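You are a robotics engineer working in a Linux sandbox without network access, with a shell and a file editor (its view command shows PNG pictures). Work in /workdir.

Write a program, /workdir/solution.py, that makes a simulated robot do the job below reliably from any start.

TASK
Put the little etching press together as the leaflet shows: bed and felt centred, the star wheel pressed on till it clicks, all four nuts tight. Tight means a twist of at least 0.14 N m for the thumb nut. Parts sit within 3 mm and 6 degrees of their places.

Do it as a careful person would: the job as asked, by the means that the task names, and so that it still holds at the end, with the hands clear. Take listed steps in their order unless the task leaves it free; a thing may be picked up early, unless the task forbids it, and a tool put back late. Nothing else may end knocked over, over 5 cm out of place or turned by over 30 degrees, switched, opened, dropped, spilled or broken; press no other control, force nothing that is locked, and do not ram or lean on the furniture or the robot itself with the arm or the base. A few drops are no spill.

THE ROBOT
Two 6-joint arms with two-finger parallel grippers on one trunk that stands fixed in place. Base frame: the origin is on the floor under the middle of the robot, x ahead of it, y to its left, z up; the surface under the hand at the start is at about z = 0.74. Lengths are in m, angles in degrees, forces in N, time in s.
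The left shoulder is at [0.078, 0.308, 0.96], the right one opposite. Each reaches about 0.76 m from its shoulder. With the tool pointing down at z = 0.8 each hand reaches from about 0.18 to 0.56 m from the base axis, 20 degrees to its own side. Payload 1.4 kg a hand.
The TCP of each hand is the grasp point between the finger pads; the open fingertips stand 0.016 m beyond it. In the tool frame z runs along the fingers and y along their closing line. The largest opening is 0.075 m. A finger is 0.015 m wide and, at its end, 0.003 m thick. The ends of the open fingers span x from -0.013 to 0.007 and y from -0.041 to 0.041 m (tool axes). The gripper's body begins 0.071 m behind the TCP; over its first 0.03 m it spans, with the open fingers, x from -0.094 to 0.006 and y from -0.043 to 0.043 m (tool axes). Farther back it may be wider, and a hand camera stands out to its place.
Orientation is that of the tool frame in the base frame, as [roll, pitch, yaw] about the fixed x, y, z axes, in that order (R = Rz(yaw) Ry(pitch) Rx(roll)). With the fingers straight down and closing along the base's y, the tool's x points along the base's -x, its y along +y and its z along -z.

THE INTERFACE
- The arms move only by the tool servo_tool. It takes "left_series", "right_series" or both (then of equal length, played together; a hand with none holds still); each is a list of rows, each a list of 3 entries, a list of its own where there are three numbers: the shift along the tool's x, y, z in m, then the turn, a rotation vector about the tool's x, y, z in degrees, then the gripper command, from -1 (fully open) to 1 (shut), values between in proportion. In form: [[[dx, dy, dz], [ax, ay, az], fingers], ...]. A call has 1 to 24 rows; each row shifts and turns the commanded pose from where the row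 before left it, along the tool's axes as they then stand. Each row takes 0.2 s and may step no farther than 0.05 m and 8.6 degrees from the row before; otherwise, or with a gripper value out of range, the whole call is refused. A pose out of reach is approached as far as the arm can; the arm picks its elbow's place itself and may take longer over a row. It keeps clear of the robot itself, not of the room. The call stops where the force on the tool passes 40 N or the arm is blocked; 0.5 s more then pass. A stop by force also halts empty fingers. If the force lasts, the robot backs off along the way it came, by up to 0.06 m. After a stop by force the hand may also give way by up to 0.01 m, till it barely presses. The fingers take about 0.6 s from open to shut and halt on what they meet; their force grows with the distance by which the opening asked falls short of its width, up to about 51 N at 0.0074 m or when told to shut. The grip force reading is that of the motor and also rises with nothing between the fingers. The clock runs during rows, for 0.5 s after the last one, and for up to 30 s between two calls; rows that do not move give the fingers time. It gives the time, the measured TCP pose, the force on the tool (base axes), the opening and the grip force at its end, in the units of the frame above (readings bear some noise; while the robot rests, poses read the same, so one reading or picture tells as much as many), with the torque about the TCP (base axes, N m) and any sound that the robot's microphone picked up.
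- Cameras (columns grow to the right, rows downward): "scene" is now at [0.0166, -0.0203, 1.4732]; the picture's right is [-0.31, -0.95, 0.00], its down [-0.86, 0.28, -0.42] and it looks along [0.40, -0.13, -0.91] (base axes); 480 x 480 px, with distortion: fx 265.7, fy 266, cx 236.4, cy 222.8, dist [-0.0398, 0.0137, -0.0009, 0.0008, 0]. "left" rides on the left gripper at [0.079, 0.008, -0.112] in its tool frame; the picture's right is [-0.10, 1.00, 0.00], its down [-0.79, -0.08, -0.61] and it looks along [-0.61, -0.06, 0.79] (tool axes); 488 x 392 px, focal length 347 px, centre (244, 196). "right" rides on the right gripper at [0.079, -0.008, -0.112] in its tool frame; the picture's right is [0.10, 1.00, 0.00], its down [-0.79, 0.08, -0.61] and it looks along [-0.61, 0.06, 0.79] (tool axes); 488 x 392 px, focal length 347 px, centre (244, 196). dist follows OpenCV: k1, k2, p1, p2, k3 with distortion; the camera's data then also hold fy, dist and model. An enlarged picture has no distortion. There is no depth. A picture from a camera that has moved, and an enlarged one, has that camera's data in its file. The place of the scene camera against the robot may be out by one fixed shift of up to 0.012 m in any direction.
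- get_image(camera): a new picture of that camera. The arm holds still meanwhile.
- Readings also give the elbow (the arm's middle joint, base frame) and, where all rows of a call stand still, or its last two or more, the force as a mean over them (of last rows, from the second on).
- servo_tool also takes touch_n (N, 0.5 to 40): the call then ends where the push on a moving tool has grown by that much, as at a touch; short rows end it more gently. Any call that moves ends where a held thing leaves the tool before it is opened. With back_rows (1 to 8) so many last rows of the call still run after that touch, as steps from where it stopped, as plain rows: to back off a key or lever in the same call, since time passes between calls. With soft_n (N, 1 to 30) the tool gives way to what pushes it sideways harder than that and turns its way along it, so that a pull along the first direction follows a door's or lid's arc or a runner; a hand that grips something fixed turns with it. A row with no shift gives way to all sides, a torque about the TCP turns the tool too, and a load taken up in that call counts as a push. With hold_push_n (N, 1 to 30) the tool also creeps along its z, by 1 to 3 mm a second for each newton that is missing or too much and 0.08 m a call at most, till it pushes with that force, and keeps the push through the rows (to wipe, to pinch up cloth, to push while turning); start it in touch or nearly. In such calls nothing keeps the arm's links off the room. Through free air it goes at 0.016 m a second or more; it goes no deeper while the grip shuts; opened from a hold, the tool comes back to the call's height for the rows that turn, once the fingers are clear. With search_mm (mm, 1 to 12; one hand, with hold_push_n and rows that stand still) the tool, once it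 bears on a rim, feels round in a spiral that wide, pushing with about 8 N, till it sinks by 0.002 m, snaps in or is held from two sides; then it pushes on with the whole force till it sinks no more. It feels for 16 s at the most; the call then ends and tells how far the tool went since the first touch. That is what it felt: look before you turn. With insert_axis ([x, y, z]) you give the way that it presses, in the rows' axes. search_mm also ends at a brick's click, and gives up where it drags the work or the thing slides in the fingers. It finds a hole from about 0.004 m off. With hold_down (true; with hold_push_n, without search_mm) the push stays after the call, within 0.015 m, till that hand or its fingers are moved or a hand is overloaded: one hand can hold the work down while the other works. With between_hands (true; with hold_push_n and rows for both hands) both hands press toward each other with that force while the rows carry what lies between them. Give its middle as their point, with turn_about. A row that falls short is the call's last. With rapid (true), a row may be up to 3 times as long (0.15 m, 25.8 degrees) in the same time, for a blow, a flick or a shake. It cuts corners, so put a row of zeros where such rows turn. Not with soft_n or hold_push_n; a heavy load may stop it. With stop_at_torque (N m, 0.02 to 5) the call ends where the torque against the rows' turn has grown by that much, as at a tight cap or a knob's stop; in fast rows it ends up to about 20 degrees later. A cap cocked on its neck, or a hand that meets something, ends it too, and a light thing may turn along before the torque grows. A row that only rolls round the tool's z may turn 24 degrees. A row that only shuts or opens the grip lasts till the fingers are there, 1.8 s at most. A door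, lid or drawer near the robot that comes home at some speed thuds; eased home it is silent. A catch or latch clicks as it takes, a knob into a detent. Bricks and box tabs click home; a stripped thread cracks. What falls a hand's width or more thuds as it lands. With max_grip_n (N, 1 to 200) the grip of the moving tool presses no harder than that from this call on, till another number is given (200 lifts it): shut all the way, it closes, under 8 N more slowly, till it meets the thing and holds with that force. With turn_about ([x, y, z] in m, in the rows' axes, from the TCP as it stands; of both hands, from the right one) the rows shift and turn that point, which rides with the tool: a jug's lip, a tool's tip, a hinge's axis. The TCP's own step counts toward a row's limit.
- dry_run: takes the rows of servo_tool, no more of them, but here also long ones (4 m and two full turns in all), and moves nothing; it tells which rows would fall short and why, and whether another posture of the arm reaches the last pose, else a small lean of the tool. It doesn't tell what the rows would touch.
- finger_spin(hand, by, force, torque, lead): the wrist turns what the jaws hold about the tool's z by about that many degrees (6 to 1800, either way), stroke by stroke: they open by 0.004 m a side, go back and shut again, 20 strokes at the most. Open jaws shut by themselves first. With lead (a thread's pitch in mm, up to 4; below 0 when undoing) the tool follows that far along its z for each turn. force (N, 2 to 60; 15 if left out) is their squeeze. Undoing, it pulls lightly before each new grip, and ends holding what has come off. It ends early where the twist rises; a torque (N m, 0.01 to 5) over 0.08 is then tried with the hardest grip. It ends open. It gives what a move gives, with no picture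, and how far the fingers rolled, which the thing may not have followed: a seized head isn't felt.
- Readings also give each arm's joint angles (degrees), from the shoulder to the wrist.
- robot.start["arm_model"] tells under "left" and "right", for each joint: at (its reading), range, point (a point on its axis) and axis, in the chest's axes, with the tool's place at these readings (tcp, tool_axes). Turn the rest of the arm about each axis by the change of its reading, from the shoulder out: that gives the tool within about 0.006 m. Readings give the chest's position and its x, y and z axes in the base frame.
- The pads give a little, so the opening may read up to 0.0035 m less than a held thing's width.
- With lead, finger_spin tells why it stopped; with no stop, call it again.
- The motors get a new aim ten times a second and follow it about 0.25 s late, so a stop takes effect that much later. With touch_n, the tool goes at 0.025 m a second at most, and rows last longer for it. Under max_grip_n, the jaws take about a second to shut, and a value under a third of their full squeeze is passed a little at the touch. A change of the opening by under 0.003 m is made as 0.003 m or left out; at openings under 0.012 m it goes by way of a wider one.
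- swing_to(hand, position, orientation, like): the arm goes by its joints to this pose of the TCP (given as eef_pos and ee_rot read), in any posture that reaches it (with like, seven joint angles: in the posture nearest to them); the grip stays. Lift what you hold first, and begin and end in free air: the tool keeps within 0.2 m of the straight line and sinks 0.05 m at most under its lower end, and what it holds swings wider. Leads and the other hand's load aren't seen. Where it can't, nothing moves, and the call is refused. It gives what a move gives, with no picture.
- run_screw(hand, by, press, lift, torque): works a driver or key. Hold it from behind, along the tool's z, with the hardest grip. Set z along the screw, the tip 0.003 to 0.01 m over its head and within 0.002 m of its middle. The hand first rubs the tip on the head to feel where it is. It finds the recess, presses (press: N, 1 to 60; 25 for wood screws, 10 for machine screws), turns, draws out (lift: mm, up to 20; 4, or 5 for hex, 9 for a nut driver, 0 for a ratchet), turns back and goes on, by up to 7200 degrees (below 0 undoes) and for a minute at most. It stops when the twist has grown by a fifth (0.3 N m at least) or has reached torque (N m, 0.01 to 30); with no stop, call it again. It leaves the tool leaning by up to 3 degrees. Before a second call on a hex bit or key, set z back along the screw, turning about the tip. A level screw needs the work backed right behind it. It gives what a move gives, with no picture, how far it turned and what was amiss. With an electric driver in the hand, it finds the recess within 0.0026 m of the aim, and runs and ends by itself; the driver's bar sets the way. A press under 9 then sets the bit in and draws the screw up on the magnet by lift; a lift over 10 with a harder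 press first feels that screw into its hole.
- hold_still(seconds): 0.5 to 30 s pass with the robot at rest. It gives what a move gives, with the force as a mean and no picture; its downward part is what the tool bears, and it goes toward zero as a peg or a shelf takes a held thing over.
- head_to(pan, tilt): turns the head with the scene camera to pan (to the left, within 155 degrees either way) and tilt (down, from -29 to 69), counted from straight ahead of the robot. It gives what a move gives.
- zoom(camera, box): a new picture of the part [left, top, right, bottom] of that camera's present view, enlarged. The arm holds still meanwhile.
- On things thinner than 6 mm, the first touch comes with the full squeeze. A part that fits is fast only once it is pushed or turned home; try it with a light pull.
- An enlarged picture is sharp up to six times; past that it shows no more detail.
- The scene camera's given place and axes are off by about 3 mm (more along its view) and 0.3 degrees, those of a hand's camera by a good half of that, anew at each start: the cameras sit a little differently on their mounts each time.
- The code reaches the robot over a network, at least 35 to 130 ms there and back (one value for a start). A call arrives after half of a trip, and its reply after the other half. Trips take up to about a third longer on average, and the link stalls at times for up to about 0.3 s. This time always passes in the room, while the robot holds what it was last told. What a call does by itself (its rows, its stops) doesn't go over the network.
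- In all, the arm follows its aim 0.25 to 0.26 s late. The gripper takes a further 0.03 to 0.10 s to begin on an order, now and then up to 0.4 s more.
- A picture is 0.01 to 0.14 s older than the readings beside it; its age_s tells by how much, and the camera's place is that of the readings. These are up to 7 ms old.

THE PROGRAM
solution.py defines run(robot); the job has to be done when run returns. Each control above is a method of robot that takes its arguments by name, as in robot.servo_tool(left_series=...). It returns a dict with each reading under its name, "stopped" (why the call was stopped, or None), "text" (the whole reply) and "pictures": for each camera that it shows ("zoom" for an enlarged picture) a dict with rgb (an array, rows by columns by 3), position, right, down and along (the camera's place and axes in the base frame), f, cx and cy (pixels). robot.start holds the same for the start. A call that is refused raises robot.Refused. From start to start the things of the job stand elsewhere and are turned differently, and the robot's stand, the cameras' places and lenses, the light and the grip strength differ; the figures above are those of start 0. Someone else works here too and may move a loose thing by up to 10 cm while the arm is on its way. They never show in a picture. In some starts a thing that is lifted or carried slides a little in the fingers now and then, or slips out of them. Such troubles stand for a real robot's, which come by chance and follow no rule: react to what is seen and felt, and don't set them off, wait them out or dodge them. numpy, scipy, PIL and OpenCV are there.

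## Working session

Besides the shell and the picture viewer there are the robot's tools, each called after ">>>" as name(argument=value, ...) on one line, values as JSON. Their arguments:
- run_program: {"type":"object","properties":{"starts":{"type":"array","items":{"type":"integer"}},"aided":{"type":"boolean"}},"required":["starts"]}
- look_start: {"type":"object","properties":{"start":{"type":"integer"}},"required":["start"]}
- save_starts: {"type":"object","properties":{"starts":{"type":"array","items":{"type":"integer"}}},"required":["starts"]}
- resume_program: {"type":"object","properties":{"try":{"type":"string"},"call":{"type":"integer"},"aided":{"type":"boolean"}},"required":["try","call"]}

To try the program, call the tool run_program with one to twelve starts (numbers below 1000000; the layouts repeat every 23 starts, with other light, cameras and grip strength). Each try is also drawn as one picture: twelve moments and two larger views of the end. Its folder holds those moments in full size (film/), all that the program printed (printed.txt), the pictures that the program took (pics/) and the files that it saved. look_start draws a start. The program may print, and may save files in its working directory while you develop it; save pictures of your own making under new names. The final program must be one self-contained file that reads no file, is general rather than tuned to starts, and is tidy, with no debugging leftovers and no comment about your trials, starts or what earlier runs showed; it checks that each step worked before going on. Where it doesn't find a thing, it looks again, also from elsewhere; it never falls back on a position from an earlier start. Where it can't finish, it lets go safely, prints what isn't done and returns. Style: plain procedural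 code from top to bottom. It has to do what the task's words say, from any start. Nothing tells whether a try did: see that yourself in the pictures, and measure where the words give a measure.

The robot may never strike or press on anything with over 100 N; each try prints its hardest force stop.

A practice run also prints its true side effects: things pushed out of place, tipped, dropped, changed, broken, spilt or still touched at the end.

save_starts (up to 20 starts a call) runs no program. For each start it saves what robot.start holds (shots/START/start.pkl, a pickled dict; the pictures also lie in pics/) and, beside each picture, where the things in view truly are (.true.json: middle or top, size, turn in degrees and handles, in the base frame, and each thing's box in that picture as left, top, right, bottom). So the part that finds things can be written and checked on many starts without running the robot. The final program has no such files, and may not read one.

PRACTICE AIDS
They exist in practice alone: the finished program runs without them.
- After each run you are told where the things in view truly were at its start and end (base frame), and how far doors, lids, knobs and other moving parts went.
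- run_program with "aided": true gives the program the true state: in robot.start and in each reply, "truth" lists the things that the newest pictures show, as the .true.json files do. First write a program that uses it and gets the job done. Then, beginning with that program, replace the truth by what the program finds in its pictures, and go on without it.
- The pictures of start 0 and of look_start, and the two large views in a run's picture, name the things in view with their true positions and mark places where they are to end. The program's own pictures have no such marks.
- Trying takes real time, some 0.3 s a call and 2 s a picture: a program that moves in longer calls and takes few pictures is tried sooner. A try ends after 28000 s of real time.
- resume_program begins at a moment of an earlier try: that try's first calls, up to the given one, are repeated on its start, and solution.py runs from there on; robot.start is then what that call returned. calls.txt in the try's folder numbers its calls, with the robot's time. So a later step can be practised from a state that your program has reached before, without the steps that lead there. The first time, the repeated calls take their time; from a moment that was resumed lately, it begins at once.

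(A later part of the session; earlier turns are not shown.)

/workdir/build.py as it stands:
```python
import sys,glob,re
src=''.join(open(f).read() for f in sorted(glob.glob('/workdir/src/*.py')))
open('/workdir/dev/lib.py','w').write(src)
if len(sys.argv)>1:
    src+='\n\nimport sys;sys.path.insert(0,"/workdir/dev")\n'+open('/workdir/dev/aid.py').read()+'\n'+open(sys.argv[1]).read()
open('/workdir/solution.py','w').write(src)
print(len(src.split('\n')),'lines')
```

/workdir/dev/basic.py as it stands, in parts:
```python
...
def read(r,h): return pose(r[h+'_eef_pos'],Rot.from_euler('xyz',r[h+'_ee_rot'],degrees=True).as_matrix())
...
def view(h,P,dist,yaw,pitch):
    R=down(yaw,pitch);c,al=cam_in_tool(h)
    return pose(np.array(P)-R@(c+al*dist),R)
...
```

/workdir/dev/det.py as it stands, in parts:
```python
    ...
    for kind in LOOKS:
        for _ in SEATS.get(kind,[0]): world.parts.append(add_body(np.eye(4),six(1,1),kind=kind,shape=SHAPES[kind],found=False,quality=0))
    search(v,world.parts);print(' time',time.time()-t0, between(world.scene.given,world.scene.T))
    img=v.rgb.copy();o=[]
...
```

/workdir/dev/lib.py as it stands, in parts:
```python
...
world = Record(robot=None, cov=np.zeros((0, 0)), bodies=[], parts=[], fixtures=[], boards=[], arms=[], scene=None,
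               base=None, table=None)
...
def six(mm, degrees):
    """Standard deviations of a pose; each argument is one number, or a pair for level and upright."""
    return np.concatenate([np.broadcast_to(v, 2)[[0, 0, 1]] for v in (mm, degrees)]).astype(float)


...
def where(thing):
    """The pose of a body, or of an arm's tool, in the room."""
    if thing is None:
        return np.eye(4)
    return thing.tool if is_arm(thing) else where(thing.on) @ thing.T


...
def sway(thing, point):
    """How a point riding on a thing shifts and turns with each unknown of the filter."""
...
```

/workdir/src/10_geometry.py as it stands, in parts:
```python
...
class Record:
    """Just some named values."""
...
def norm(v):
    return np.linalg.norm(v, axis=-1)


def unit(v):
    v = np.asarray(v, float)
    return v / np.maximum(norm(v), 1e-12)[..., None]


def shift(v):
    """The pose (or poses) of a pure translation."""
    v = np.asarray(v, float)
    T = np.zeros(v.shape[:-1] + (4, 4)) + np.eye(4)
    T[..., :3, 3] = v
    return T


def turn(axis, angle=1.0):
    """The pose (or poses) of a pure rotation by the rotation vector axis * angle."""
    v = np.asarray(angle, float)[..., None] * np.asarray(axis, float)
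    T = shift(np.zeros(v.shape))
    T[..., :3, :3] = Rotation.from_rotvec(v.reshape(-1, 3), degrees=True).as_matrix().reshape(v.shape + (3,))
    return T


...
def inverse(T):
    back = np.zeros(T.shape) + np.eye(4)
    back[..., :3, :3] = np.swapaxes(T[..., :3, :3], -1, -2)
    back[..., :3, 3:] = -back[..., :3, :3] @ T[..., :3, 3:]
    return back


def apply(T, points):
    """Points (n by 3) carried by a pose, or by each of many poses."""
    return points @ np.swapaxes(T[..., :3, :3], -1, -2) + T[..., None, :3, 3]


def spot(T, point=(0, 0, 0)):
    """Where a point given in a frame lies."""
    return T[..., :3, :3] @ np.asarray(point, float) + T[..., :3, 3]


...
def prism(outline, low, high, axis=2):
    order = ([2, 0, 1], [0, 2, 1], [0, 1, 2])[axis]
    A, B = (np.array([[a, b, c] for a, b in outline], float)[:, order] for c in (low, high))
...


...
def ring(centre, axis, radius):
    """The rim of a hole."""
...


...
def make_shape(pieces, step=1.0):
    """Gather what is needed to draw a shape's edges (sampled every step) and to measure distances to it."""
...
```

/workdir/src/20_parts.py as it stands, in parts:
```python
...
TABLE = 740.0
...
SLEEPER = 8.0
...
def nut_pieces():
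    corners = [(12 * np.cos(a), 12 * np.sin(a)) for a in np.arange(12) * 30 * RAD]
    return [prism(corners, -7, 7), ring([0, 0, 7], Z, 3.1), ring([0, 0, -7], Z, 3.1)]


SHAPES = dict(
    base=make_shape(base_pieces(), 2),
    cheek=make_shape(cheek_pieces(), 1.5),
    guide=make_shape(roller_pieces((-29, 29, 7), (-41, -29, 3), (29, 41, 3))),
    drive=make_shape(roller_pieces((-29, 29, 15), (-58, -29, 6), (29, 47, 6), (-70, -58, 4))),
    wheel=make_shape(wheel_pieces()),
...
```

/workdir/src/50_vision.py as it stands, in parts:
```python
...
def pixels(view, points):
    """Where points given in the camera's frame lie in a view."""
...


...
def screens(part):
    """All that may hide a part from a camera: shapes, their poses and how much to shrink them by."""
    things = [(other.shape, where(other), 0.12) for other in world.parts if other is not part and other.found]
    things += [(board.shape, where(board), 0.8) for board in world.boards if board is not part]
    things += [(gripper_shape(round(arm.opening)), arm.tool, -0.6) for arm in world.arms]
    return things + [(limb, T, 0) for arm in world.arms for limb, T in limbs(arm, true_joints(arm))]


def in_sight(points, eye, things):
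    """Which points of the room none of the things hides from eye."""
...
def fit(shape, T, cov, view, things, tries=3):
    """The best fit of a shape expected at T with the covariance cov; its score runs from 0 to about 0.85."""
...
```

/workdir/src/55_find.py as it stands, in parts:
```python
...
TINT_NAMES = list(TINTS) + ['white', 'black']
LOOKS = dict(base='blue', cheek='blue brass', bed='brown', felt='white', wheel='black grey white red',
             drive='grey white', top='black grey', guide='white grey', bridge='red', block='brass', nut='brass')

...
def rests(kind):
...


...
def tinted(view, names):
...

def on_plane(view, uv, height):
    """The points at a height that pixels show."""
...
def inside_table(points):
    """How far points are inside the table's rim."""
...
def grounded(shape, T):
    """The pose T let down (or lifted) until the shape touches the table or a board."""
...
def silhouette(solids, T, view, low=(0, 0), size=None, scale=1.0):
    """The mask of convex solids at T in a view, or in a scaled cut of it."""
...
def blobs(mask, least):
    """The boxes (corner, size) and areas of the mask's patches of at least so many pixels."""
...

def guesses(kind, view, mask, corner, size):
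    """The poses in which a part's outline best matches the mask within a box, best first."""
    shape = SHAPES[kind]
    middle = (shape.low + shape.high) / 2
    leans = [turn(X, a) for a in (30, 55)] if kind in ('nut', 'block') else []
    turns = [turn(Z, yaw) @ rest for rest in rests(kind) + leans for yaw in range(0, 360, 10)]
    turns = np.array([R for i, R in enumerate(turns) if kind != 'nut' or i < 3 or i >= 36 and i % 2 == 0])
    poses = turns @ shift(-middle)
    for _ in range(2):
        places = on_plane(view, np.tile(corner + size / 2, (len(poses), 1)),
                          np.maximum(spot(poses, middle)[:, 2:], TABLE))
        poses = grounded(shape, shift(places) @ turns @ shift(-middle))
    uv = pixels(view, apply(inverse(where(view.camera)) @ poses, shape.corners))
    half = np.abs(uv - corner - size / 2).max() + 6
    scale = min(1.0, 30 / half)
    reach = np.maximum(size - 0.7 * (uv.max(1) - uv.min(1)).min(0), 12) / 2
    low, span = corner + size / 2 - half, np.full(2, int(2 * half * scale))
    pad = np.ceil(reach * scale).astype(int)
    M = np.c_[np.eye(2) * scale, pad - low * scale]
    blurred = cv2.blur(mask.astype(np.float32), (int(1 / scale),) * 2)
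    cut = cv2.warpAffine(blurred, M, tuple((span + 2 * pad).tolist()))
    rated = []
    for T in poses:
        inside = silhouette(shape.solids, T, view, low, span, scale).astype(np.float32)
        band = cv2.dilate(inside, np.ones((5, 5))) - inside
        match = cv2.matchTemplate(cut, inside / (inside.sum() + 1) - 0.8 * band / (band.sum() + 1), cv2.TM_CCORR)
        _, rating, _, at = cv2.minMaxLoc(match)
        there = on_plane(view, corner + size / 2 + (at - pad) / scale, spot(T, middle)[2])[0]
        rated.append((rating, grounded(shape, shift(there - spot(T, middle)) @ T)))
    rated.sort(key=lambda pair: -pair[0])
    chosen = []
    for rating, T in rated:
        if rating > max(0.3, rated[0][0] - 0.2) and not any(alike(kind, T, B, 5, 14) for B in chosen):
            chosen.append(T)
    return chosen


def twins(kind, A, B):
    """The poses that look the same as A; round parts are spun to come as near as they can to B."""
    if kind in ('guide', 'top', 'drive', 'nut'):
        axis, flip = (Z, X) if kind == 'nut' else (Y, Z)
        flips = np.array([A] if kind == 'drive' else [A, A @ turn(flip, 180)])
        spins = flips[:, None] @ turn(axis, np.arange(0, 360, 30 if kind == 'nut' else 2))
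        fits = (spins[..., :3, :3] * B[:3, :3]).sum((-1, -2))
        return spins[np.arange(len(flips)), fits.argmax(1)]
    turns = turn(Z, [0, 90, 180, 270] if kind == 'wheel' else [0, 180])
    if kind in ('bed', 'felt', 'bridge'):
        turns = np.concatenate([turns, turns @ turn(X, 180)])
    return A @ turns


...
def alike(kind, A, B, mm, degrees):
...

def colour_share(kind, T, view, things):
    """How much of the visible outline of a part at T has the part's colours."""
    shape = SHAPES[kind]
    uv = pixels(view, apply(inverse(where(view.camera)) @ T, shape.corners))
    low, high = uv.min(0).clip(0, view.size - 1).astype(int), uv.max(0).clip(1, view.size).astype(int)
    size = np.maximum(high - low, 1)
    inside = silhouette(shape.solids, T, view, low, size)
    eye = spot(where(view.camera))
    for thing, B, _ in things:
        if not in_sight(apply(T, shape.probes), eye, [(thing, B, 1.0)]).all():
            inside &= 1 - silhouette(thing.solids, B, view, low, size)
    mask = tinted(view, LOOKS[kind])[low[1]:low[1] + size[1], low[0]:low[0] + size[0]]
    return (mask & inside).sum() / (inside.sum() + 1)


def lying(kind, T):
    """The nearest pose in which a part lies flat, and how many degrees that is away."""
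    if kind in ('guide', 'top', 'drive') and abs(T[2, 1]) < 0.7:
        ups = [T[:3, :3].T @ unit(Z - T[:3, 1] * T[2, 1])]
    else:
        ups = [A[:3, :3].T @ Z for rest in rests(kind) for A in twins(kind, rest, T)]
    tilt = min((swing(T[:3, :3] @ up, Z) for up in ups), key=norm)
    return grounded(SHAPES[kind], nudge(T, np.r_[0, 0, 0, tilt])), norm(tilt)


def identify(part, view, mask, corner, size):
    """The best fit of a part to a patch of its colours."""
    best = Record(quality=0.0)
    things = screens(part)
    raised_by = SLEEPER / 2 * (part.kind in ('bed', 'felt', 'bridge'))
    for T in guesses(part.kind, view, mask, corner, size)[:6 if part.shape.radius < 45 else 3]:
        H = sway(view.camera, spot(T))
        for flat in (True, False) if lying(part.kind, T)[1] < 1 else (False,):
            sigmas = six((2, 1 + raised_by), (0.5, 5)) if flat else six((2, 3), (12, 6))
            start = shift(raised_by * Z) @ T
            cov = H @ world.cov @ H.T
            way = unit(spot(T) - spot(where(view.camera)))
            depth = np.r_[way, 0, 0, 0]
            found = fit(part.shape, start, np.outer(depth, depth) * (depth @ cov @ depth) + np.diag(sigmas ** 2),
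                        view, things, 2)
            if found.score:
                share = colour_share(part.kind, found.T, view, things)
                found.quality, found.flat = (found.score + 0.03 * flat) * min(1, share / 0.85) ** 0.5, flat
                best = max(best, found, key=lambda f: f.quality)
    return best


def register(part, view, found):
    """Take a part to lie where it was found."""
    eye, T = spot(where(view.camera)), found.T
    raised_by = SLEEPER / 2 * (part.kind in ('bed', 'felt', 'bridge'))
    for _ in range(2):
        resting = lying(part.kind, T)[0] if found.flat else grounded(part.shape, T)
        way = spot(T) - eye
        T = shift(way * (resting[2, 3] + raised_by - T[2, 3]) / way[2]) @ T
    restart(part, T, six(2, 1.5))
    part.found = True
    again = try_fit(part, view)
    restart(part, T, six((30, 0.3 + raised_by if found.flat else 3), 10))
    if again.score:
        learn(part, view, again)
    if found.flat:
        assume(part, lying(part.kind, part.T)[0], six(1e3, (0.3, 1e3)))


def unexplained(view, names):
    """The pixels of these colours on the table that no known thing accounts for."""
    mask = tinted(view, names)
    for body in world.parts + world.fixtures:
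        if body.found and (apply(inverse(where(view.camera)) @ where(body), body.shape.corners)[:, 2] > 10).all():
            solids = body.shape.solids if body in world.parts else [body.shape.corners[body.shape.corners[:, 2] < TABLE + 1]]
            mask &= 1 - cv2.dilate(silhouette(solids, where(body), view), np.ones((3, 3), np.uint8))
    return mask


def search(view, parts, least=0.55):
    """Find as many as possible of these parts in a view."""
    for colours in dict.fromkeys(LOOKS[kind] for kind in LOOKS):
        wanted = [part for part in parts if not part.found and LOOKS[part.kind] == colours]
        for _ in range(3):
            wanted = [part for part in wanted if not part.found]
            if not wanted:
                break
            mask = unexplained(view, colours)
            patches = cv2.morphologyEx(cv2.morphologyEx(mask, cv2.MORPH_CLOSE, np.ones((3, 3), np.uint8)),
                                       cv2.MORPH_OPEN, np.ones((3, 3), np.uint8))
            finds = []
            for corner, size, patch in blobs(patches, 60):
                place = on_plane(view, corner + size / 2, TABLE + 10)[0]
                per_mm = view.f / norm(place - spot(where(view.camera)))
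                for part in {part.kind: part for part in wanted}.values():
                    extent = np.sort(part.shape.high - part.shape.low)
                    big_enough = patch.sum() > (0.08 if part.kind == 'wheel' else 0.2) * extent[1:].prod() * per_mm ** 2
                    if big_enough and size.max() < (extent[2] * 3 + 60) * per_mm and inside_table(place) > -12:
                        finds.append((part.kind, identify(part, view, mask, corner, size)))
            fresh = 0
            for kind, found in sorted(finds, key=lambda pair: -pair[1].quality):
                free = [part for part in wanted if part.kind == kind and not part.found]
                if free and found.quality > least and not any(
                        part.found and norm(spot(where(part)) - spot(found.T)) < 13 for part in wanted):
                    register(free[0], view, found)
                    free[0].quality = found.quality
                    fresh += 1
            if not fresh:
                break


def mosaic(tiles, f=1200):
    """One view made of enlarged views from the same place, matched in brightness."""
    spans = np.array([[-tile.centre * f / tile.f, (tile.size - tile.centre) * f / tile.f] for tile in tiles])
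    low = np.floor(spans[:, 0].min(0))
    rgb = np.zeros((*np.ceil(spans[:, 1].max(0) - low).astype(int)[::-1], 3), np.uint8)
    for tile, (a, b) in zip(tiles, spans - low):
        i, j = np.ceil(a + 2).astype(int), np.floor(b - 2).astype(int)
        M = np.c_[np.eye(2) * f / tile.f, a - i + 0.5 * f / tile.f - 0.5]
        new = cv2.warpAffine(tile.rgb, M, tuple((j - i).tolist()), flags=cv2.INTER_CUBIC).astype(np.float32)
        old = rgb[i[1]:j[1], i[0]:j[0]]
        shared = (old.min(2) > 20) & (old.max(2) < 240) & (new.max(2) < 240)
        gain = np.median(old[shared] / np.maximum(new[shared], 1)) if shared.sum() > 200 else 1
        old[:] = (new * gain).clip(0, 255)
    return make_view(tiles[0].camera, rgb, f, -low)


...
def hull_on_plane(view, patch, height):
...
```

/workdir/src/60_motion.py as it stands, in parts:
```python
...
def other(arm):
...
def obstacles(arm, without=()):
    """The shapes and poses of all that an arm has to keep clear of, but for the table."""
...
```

View /tmp/a.png

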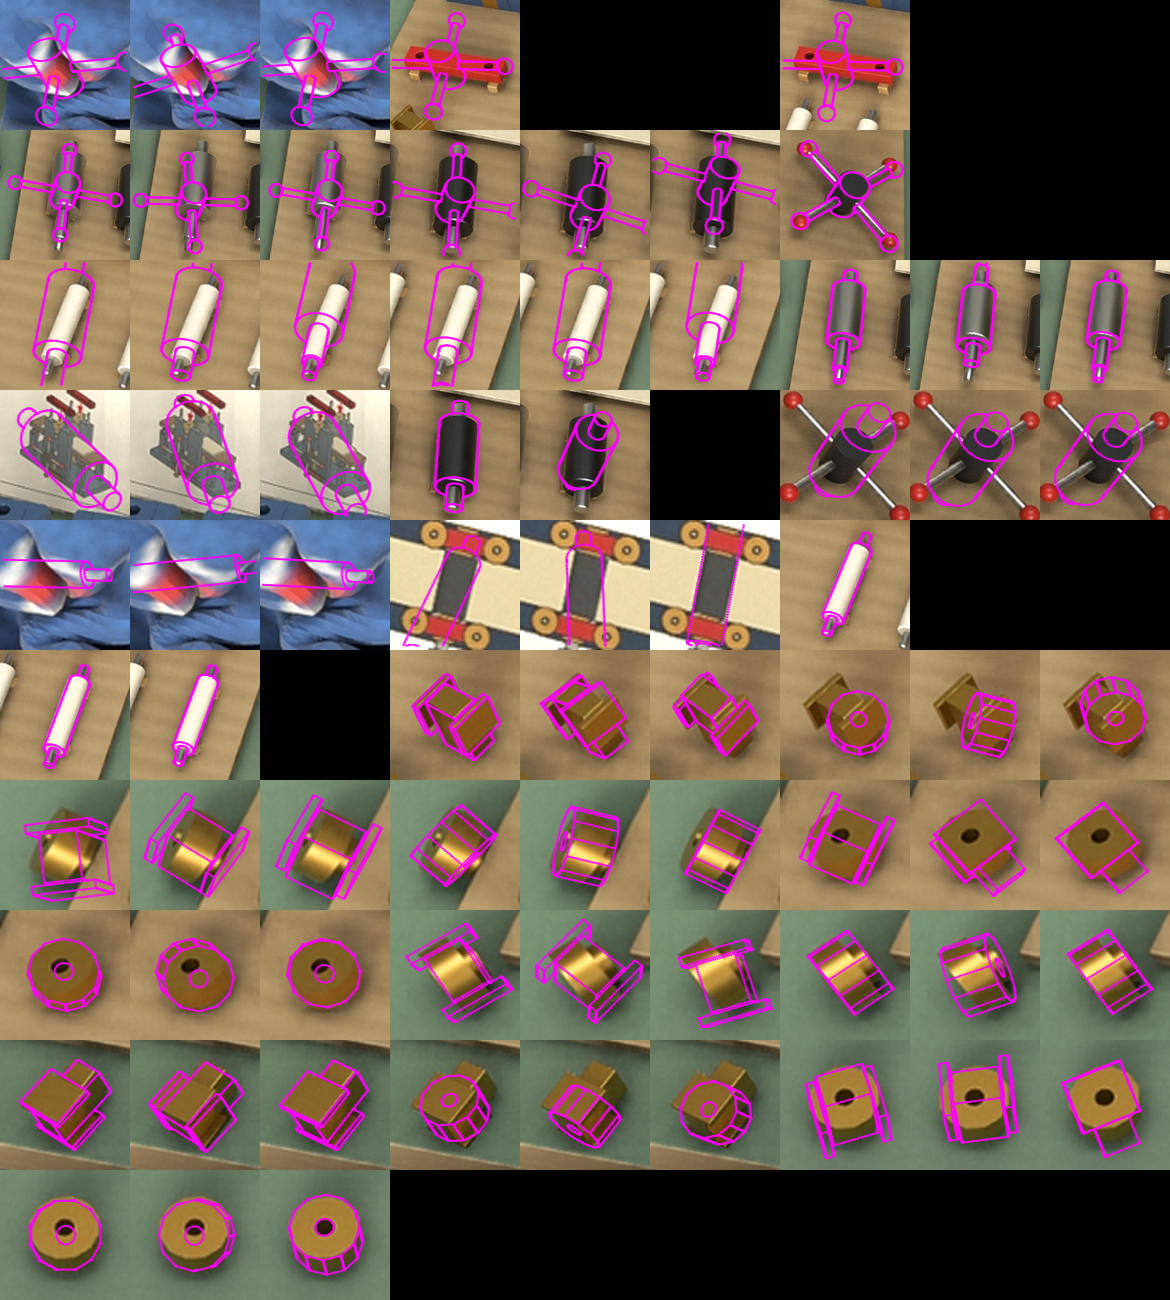

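```bash
cd /workdir && python3 - <<'E'
s=open('src/20_parts.py').read()
s=s.replace('''    return [prism(corners, -7, 7), ring([0, 0, 7], Z, 3.1), ring([0, 0, -7], Z, 3.1)]''','''    body = prism(corners, -7, 7)
    body.update(lines=body['lines'][:24], rods=[(-7 * Z, 7 * Z, 11.95)])
    return [body, ring([0, 0, 7], Z, 3.1), ring([0, 0, -7], Z, 3.1)]''')
open('src/20_parts.py','w').write(s)
s=open('src/55_find.py').read()
s=s.replace('''LOOKS = dict(base='blue', cheek='blue brass', bed='brown', felt='white', wheel='black grey white red',
             drive='grey white', top='black grey', guide='white grey', bridge='red', block='brass', nut='brass')''','''LOOKS = dict(base='blue', cheek='blue brass', bed='brown', bridge='red', felt='white', guide='white grey',
             drive='grey white', top='black grey', wheel='black grey white red', block='brass', nut='brass')''')
a=s.index('def guesses(');b=s.index('def twins(')
s=s[:a]+'''def guesses(kind, view, mask, corner, size):
    """Ratings and poses in which a part's outline matches the mask within a box: a few for each way to lie."""
    shape = SHAPES[kind]
    middle = (shape.low + shape.high) / 2
    ways = rests(kind) + [turn(X, a) for a in (25, 50) if kind == 'nut']
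    yaws = turn(Z, np.arange(0, 360, 10))
    poses = np.concatenate([yaws @ way for way in ways]) @ shift(-middle)
    for _ in range(2):
        centres = spot(poses, middle)
        places = on_plane(view, np.tile(corner + size / 2, (len(poses), 1)), np.maximum(centres[:, 2:], TABLE))
        poses = grounded(shape, shift(places - centres) @ poses)
    uv = pixels(view, apply(inverse(where(view.camera)) @ poses, shape.corners))
    half = np.abs(uv - corner - size / 2).max() + 6
    scale = min(1.0, 36 / half)
    low, span = corner + size / 2 - half, np.full(2, int(2 * half * scale))
    pad = np.ceil(np.maximum(size - 0.7 * np.ptp(uv, axis=1).min(0), 12) * scale / 2).astype(int)
    cut = cv2.warpAffine(cv2.blur(mask.astype(np.float32), (int(1 / scale) | 1,) * 2),
                         np.c_[np.eye(2) * scale, pad - (low - 0.5) * scale - 0.5], tuple((span + 2 * pad).tolist()))
    chosen = []
    for group in poses.reshape(len(ways), -1, 4, 4):
        rated = []
        for T in group:
            inside = silhouette(shape.solids, T, view, low, span, scale).astype(np.float32)
            band = cv2.dilate(inside, np.ones((5, 5))) - inside
            match = cv2.matchTemplate(cut, inside / (inside.sum() + 1) - 0.8 * band / (band.sum() + 1), cv2.TM_CCORR)
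            _, rating, _, at = cv2.minMaxLoc(match)
            there = on_plane(view, corner + size / 2 + (at - pad) / scale, spot(T, middle)[2])[0]
            rated.append((rating, shift(there - spot(T, middle)) @ T))
        kept = []
        for rating, T in sorted(rated, key=lambda pair: -pair[0])[:16]:
            if len(kept) < 3 and not any(alike(kind, T, B, 6, 14) for _, B in kept):
                kept.append((rating, grounded(shape, T)))
        chosen += kept
    chosen.sort(key=lambda pair: -pair[0])
    return [pair for pair in chosen if pair[0] > max(0.3, chosen[0][0] - 0.2)]


'''+s[b:]
a=s.index('def colour_share(');b=s.index('def lying(')
s=s[:a]+'''def colour_share(part, T, view):
    """How much of the visible outline of a part at T has the part's colours."""
    uv = pixels(view, apply(inverse(where(view.camera)) @ T, part.shape.corners))
    low, high = uv.min(0).clip(0, view.size - 1).astype(int), uv.max(0).clip(1, view.size).astype(int)
    size = np.maximum(high - low, 1)
    inside = silhouette(part.shape.solids, T, view, low, size)
    for shape, B, _ in screens(part)[len(world.boards):]:
        if not in_sight(apply(T, part.shape.probes), spot(where(view.camera)), [(shape, B, 1.0)]).all():
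            inside &= 1 - silhouette(shape.solids, B, view, low, size)
    mask = tinted(view, LOOKS[part.kind])[low[1]:low[1] + size[1], low[0]:low[0] + size[0]]
    return (mask & inside).sum() / (inside.sum() + 1)


'''+s[b:]
a=s.index('def identify(');b=s.index('def register(')
s=s[:a]+'''def identify(part, view, poses):
    """The best fit of a part from these poses; it lies flat unless a tilt fits clearly better."""
    best = Record(quality=0.0)
    things = screens(part)
    raised_by = SLEEPER / 2 * (part.kind in ('bed', 'felt', 'bridge'))
    for flat in (True, False):
        for T in [T for T in poses if not flat or lying(part.kind, T)[1] < 1][:8 if part.shape.radius < 45 else 3]:
            depth = np.r_[unit(spot(T) - spot(where(view.camera))), 0, 0, 0]
            H = depth @ sway(view.camera, spot(T))
            sigmas = six((2, 1 + raised_by), (0.5, 5)) if flat else six((2, 3), (12, 6))
            cov = np.outer(depth, depth) * (H @ world.cov @ H) + np.diag(sigmas ** 2)
            found = fit(part.shape, shift(raised_by * Z) @ T, cov, view, things, 2)
            if found.score and found.score > best.quality:
                share = min(1, colour_share(part, found.T, view) / 0.8)
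                found.quality, found.flat = (found.score - 0.04 * (not flat)) * np.sqrt(share), flat
                best = max(best, found, key=lambda f: f.quality)
        if best.quality > 0.76:
            break
    return best


'''+s[b:]
a=s.index('def unexplained(');b=s.index('def mosaic(')
s=s[:a]+'''def unexplained(view, names):
    """The pixels of these colours that no known thing accounts for."""
    mask = tinted(view, names)
    known = [(part.shape.solids, where(part)) for part in world.parts if part.found]
    for solids, T in known + [([thing.footprint], np.eye(4)) for thing in world.fixtures]:
        if (apply(inverse(where(view.camera)) @ T, np.concatenate(solids))[:, 2] > 10).all():
            mask &= 1 - cv2.dilate(silhouette(solids, T, view), np.ones((3, 3), np.uint8))
    return mask


def leads(view, kinds):
    """For each patch of the colours of these kinds and each kind, the guesses; the most promising come first."""
    mask = unexplained(view, LOOKS[kinds[0]])
    square = np.ones((3, 3), np.uint8)
    result = []
    for corner, size, patch in blobs(cv2.morphologyEx(cv2.morphologyEx(mask, cv2.MORPH_CLOSE, square),
                                                      cv2.MORPH_OPEN, square), 60):
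        place = on_plane(view, corner + size / 2, TABLE + 10)[0]
        per_mm = view.f / norm(place - spot(where(view.camera)))
        for kind in kinds:
            extent = np.sort(SHAPES[kind].high - SHAPES[kind].low) * per_mm
            big_enough = patch.sum() > (0.08 if kind == 'wheel' else 0.2) * extent[1:].prod()
            if big_enough and size.max() < extent[2] * 3 + 60 * per_mm and inside_table(place) > -12:
                result.append((kind, guesses(kind, view, mask, corner, size)))
    return sorted((lead for lead in result if lead[1]), key=lambda lead: -lead[1][0][0])


def search(view, parts, least=0.58):
    """Find as many as possible of these parts in a view."""
    for colours in dict.fromkeys(LOOKS.values()):
        wanted = [part for part in parts if not part.found and LOOKS[part.kind] == colours]
        while wanted:
            examples, finds = {part.kind: part for part in wanted}, []
            for kind, rated in leads(view, list(examples)):
                if len(examples) > 1 or sum(found.quality > 0.7 for _, found in finds) < len(wanted):
                    finds.append((kind, identify(examples[kind], view, [T for _, T in rated])))
            for kind, found in sorted(finds, key=lambda pair: -pair[1].quality):
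                free = [part for part in wanted if part.kind == kind and not part.found]
                if free and found.quality > least and not any(
                        part.found and norm(spot(where(part)) - spot(found.T)) < 14 for part in wanted):
                    register(free[0], view, found)
                    free[0].quality = found.quality
            wanted = [part for part in wanted if not part.found] if any(part.found for part in wanted) else []


'''+s[b:]
s+='''

def map_clutter(view, names, least):
    """Take all large things of these colours that stand on the table, and are no parts, as obstacles."""
    mask = cv2.morphologyEx(unexplained(view, names), cv2.MORPH_OPEN, np.ones((7, 7), np.uint8))
    for corner, size, patch in blobs(mask, 1500):
        rim = hull_on_plane(view, patch, TABLE)
        area = cv2.contourArea(rim.astype(np.float32))
        if area > least and inside_table(rim.mean(0)) > 0 and inside_table(rim).max() > 60:
            shape = make_shape([prism(rim, TABLE, TABLE + min(0.6 * np.sqrt(area), 250))], 50)
            world.fixtures.append(Record(shape=shape, T=np.eye(4), on=None, footprint=np.c_[rim, TABLE + 0 * rim[:, 0]]))
'''
open('src/55_find.py','w').write(s)
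s=open('src/50_vision.py').read()
s=s.replace('''    things = [(other.shape, where(other), 0.12) for other in world.parts if other is not part and other.found]
    things += [(board.shape, where(board), 0.8) for board in world.boards if board is not part]
''','''    things = [(board.shape, where(board), 2.5) for board in world.boards]
    things += [(body.shape, where(body), 0.12) for body in world.parts if body is not part and body.found]
''')
open('src/50_vision.py','w').write(s)
s=open('dev/det.py').read()
s=s.replace("    search(v,world.parts);","    search(v,world.parts[:3]);map_clutter(v,'white grey black',25000);search(v,world.parts);map_clutter(v,'blue red brown brass grey white black',5000);print([(f.shape.low.round(),f.shape.high.round()) for f in world.fixtures]);").replace("six(1,1),kind","six(1,1),kind")
open('dev/det.py','w').write(s)
E
python3 build.py && cd dev && (python3 det.py 3 16 0 7 > /tmp/o1 & python3 det.py 10 12 13 14 > /tmp/o2; wait; cat /tmp/o1 /tmp/o2 | sed 's/array//g; s/  */ /g')
```

```text
1284 lines
3 [(([533.43, 368.55, 740. ]), ([303.69, 242.54, 18. ])), (([ 528.36, -148.4 , 740. ]), ([239.34, 302.49, 18. ]))] 0.802340030670166
[(([ 721., -371., 740.]), ([1254., 793., 990.])), (([ 663., -599., 740.]), ([ 901., -366., 854.]))]
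 time 15.198338270187378 [-1.43 -0.03 8.36 -0.24 -0.01 0.02]
 base 0.76 [3. 3. 1.] t0/0 | cheek 0.84 [0. 6. 0.] t0/0 | cheek 0.83 [0. 5. 0.] t0/0 | bed 0.84 [1. 0. 2.] t1/0 | bridge 0.84 [-0. 4. -1.] t1/0 | bridge 0.83 [-1. 6. -1.] t1/0 | felt 0.78 [ 2. -0. 0.] t1/0 | guide 0.79 [-1. 4. -0.] t0/90 | guide 0.77 [-1. 5. -0.] t1/90 | drive 0.67 [ 1. 1. -0.] t1/90 | top 0.66 [ 1. -1. -0.] t3/90 | wheel 0.70 [ 1. -1. 0.] t0/0 | block 0.79 [-2. 5. -0.] t0/0 | block 0.76 [-4. 3. 0.] t90/90 | nut 0.79 [-3. 5. 0.] t0/0 | nut 0.78 [-4. 4. -0.] t90/90 | nut 0.76 ? | nut 0.71 [-5. 1. 2.] t57/47
16 [(([ 575.52, -250.44, 740. ]), ([237.58, 300.37, 18. ])), (([574.15, 270.57, 740. ]), ([300.51, 239.49, 18. ]))] 0.7420856952667236
[]
 time 14.557822227478027 [-0.46 0.56 10.98 -0.33 0.15 0.02]
 base 0.76 [-6. 4. 1.] t0/0 | cheek 0.84 [-10. 6. 0.] t0/0 | cheek 0.84 [-10. 6. -0.] t0/0 | bed 0.85 [-7. 3. -1.] t0/0 | bridge 0.85 [-8. 6. -2.] t0/0 | bridge 0.80 [-13. 5. 4.] t38/34 | felt 0.83 [-5. 1. -3.] t0/0 | guide 0.78 [-11. 6. 0.] t0/90 | guide 0.77 [-12. 6. 0.] t2/90 | drive 0.68 [-8. 4. -0.] t3/90 | top 0.67 [-8. 3. -0.] t2/90 | wheel 0.70 [-8. 1. 0.] t0/0 | block 0.81 [-11. 6. -0.] t0/0 | block 0.79 [-11. 6. -0.] t0/0 | nut 0.83 ? | nut 0.82 [-11. 6. 0.] t0/0 | nut 0.82 [-11. 6. 3.] t31/20 | nut 0.73 [-11. 6. -2.] t91/90
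0 [(([ 449.28, -411.89, 740. ]), ([240.77, 301.16, 18. ])), (([440.52, 109.65, 740. ]), ([300.74, 239.42, 18. ]))] 1.077711820602417
[(([ 556., -860., 740.]), ([ 788., -616., 854.]))]
 time 21.369073629379272 [ 0.92 0.1 12.55 0.23 0.72 0.01]
 base 0.74 [ 0. -4. 1.] t0/0 | cheek 0.84 [-2. -0. 0.] t0/0 | cheek 0.84 [-2. -1. 0.] t0/0 | bed 0.82 [ 1. -5. -4.] t0/0 | bridge 0.86 [-1. -1. -1.] t0/0 | bridge 0.84 [-1. 0. -2.] t0/0 | felt 0.69 [ 2. -6. -5.] t1/0 | guide 0.77 [-3. -1. 0.] t0/90 | guide 0.76 [-3. -0. 0.] t0/90 | drive 0.72 [-1. -3. -0.] t1/90 | top 0.68 [-2. -4. -0.] t1/90 | wheel 0.75 [-2. -4. -0.] t0/0 | block 0.80 [-2. -1. -0.] t0/0 | block 0.80 [-2. -0. -0.] t0/0 | nut 0.80 ? | nut 0.76 [-2. -0. -0.] t0/0 | nut 0.76 [-1. 2. -3.] t6/0 | nut 0.68 ?
7 [(([ 465.25, -357.74, 740. ]), ([298.07, 237.93, 18. ])), (([478.14, 163.59, 740. ]), ([297.3 , 236.49, 18. ]))] 0.7226066589355469
[(([ 601., -801., 740.]), ([ 834., -562., 854.]))]
 time 20.90022087097168 [-0.36 0.62 17.49 0.05 0.39 0.01]
 base 0.77 [-3. 3. 1.] t0/0 | cheek 0.84 [-7. 3. 0.] t0/0 | cheek 0.84 [-7. 4. -0.] t0/0 | bed 0.83 [-3. 0. -4.] t1/0 | bridge 0.86 [-5. 4. -3.] t0/0 | bridge 0.85 [-5. 5. -3.] t0/0 | felt 0.65 [-2. -2. -5.] t1/0 | guide 0.80 [-8. 4. 0.] t0/90 | guide 0.75 [-8. 4. 0.] t0/90 | drive 0.69 [-6. 1. -0.] t1/90 | top 0.66 [-6. 1. -0.] t7/90 | wheel 0.66 [-6. 1. -0.] t1/0 | block 0.79 [-7. 4. -0.] t90/90 | block 0.76 [-7. 4. -0.] t0/0 | nut 0.80 [-7. 4. 0.] t0/0 | nut 0.79 ? | nut 0.78 [-7. 4. 0.] t0/0 | nut 0.69 ?
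10 [(([ 535.48, -310.86, 740. ]), ([300.74, 239.27, 18. ])), (([535.92, 213.32, 740. ]), ([238.49, 300.1 , 18. ]))] 0.9556982517242432
[(([ 738., -979., 740.]), ([1199., 476., 990.])), (([381., 379., 740.]), ([1264., 932., 990.])), (([ -37., -981., 740.]), ([982., 626., 990.]))]
 time 17.011602640151978 [-0.79 0.02 14.05 0.05 0.41 -0. ]
 base 0.77 [3. 0. 1.] t0/0 | cheek 0.85 [-1. 2. 0.] t0/0 | cheek 0.85 [-0. 3. -0.] t0/0 | bed 0.82 [-0. -1. -2.] t0/0 | bridge 0.85 [ 0. 3. -2.] t0/0 | bridge 0.83 [-1. 3. 0.] t90/90 | felt 0.83 [ 2. -3. -5.] t0/0 | guide 0.78 [-2. 3. 0.] t0/90 | guide 0.77 [-2. 3. -0.] t0/90 | drive 0.73 [-1. 0. -0.] t1/90 | top 0.67 [-2. -1. -0.] t3/90 | wheel 0.71 [-2. -1. 0.] t0/0 | block 0.80 [-1. 3. -0.] t0/0 | block 0.79 [-0. 4. -0.] t0/0 | nut 0.83 [-1. 4. -0.] t0/0 | nut 0.82 [-1. 3. 0.] t0/0 | nut 0.80 ? | nut 0.73 ?
12 [(([ 424.02, -355.57, 740. ]), ([237.53, 295.02, 18. ]))] 1.0730750560760498
[(([ 554., -799., 740.]), ([ 786., -560., 852.]))]
 time 13.658022165298462 [-0.15 0.65 15.89 0.22 -0.01 0.01]
 base 0.78 [2. 2. 1.] t0/0 | cheek MISSING | cheek MISSING | bed 0.83 [ 2. 0. -5.] t0/0 | bridge MISSING | bridge MISSING | felt 0.66 [-7. 6. 7.] t3/0 | guide 0.83 [ 3. 5. -9.] t0/90 | guide 0.60 ? | drive MISSING | top 0.67 [-2. 2. -0.] t1/90 | wheel 0.74 [-1. 2. -0.] t0/0 | block MISSING | block MISSING | nut 0.81 ? | nut MISSING | nut MISSING | nut MISSING
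13 [(([ 462.54, -307.77, 740. ]), ([239.4 , 298.14, 18. ])), (([470.12, 209.97, 740. ]), ([299.4 , 234.58, 18. ]))] 0.8082218170166016
[(([ 596., -753., 740.]), ([ 827., -515., 853.])), (([335., 85., 740.]), ([434., 167., 785.]))]
 time 39.88979363441467 [ 0.33 0.79 12.52 -0.06 0.41 0.01]
 base 0.80 [-8. 0. 1.] t0/0 | cheek 0.85 [-11. 1. 0.] t0/0 | cheek 0.84 [-11. 1. -0.] t0/0 | bed 0.85 [-10. -1. -2.] t1/0 | bridge 0.86 [-9. 3. -3.] t0/0 | bridge 0.84 [-13. 1. 2.] t1/0 | felt 0.68 [-10. -2. -1.] t0/0 | guide 0.81 [-12. 1. 0.] t0/90 | guide 0.79 [-12. 2. 0.] t1/90 | drive 0.71 [-11. -1. -0.] t3/90 | top 0.70 [-11. -1. -0.] t2/90 | wheel 0.72 [-11. -2. 0.] t0/0 | block 0.81 [-10. 3. -0.] t1/0 | block 0.80 [-11. 3. -0.] t0/0 | nut 0.83 [-11. 2. 0.] t0/0 | nut 0.83 ? | nut 0.82 [-11. 3. -0.] t0/0 | nut 0.82 ?
14 [(([ 530.06, -305.66, 740. ]), ([300.35, 239.17, 18. ])), (([535.24, 217.46, 740. ]), ([300.77, 239.68, 18. ]))] 0.8498697280883789
[(([ 660., -754., 740.]), ([ 894., -514., 854.]))]
 time 17.223836660385132 [ 1.2 1.26 12.18 -0.34 0.54 0.05]
 base 0.77 [1. 2. 1.] t1/0 | cheek 0.83 [-5. 2. -0.] t0/0 | cheek 0.64 [-5. 2. -0.] t0/0 | bed 0.85 [-0. -1. -2.] t1/0 | bridge 0.85 [-2. 2. -3.] t0/0 | bridge 0.78 [-17. -6. 15.] t2/16 | felt 0.72 [ 2. -3. -3.] t1/0 | guide 0.79 [-5. 1. 0.] t2/90 | guide 0.75 [-6. 2. 0.] t1/90 | drive 0.70 [-2. -2. -0.] t1/90 | top 0.66 [-1. -2. -0.] t4/90 | wheel 0.69 [-0. -3. 0.] t1/0 | block 0.82 [-6. 2. -0.] t0/0 | block 0.74 [-5. 2. -0.] t0/0 | nut 0.83 [-5. 1. 0.] t0/0 | nut 0.83 ? | nut 0.81 ? | nut 0.77 [-3. 4. -4.] t5/0
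```

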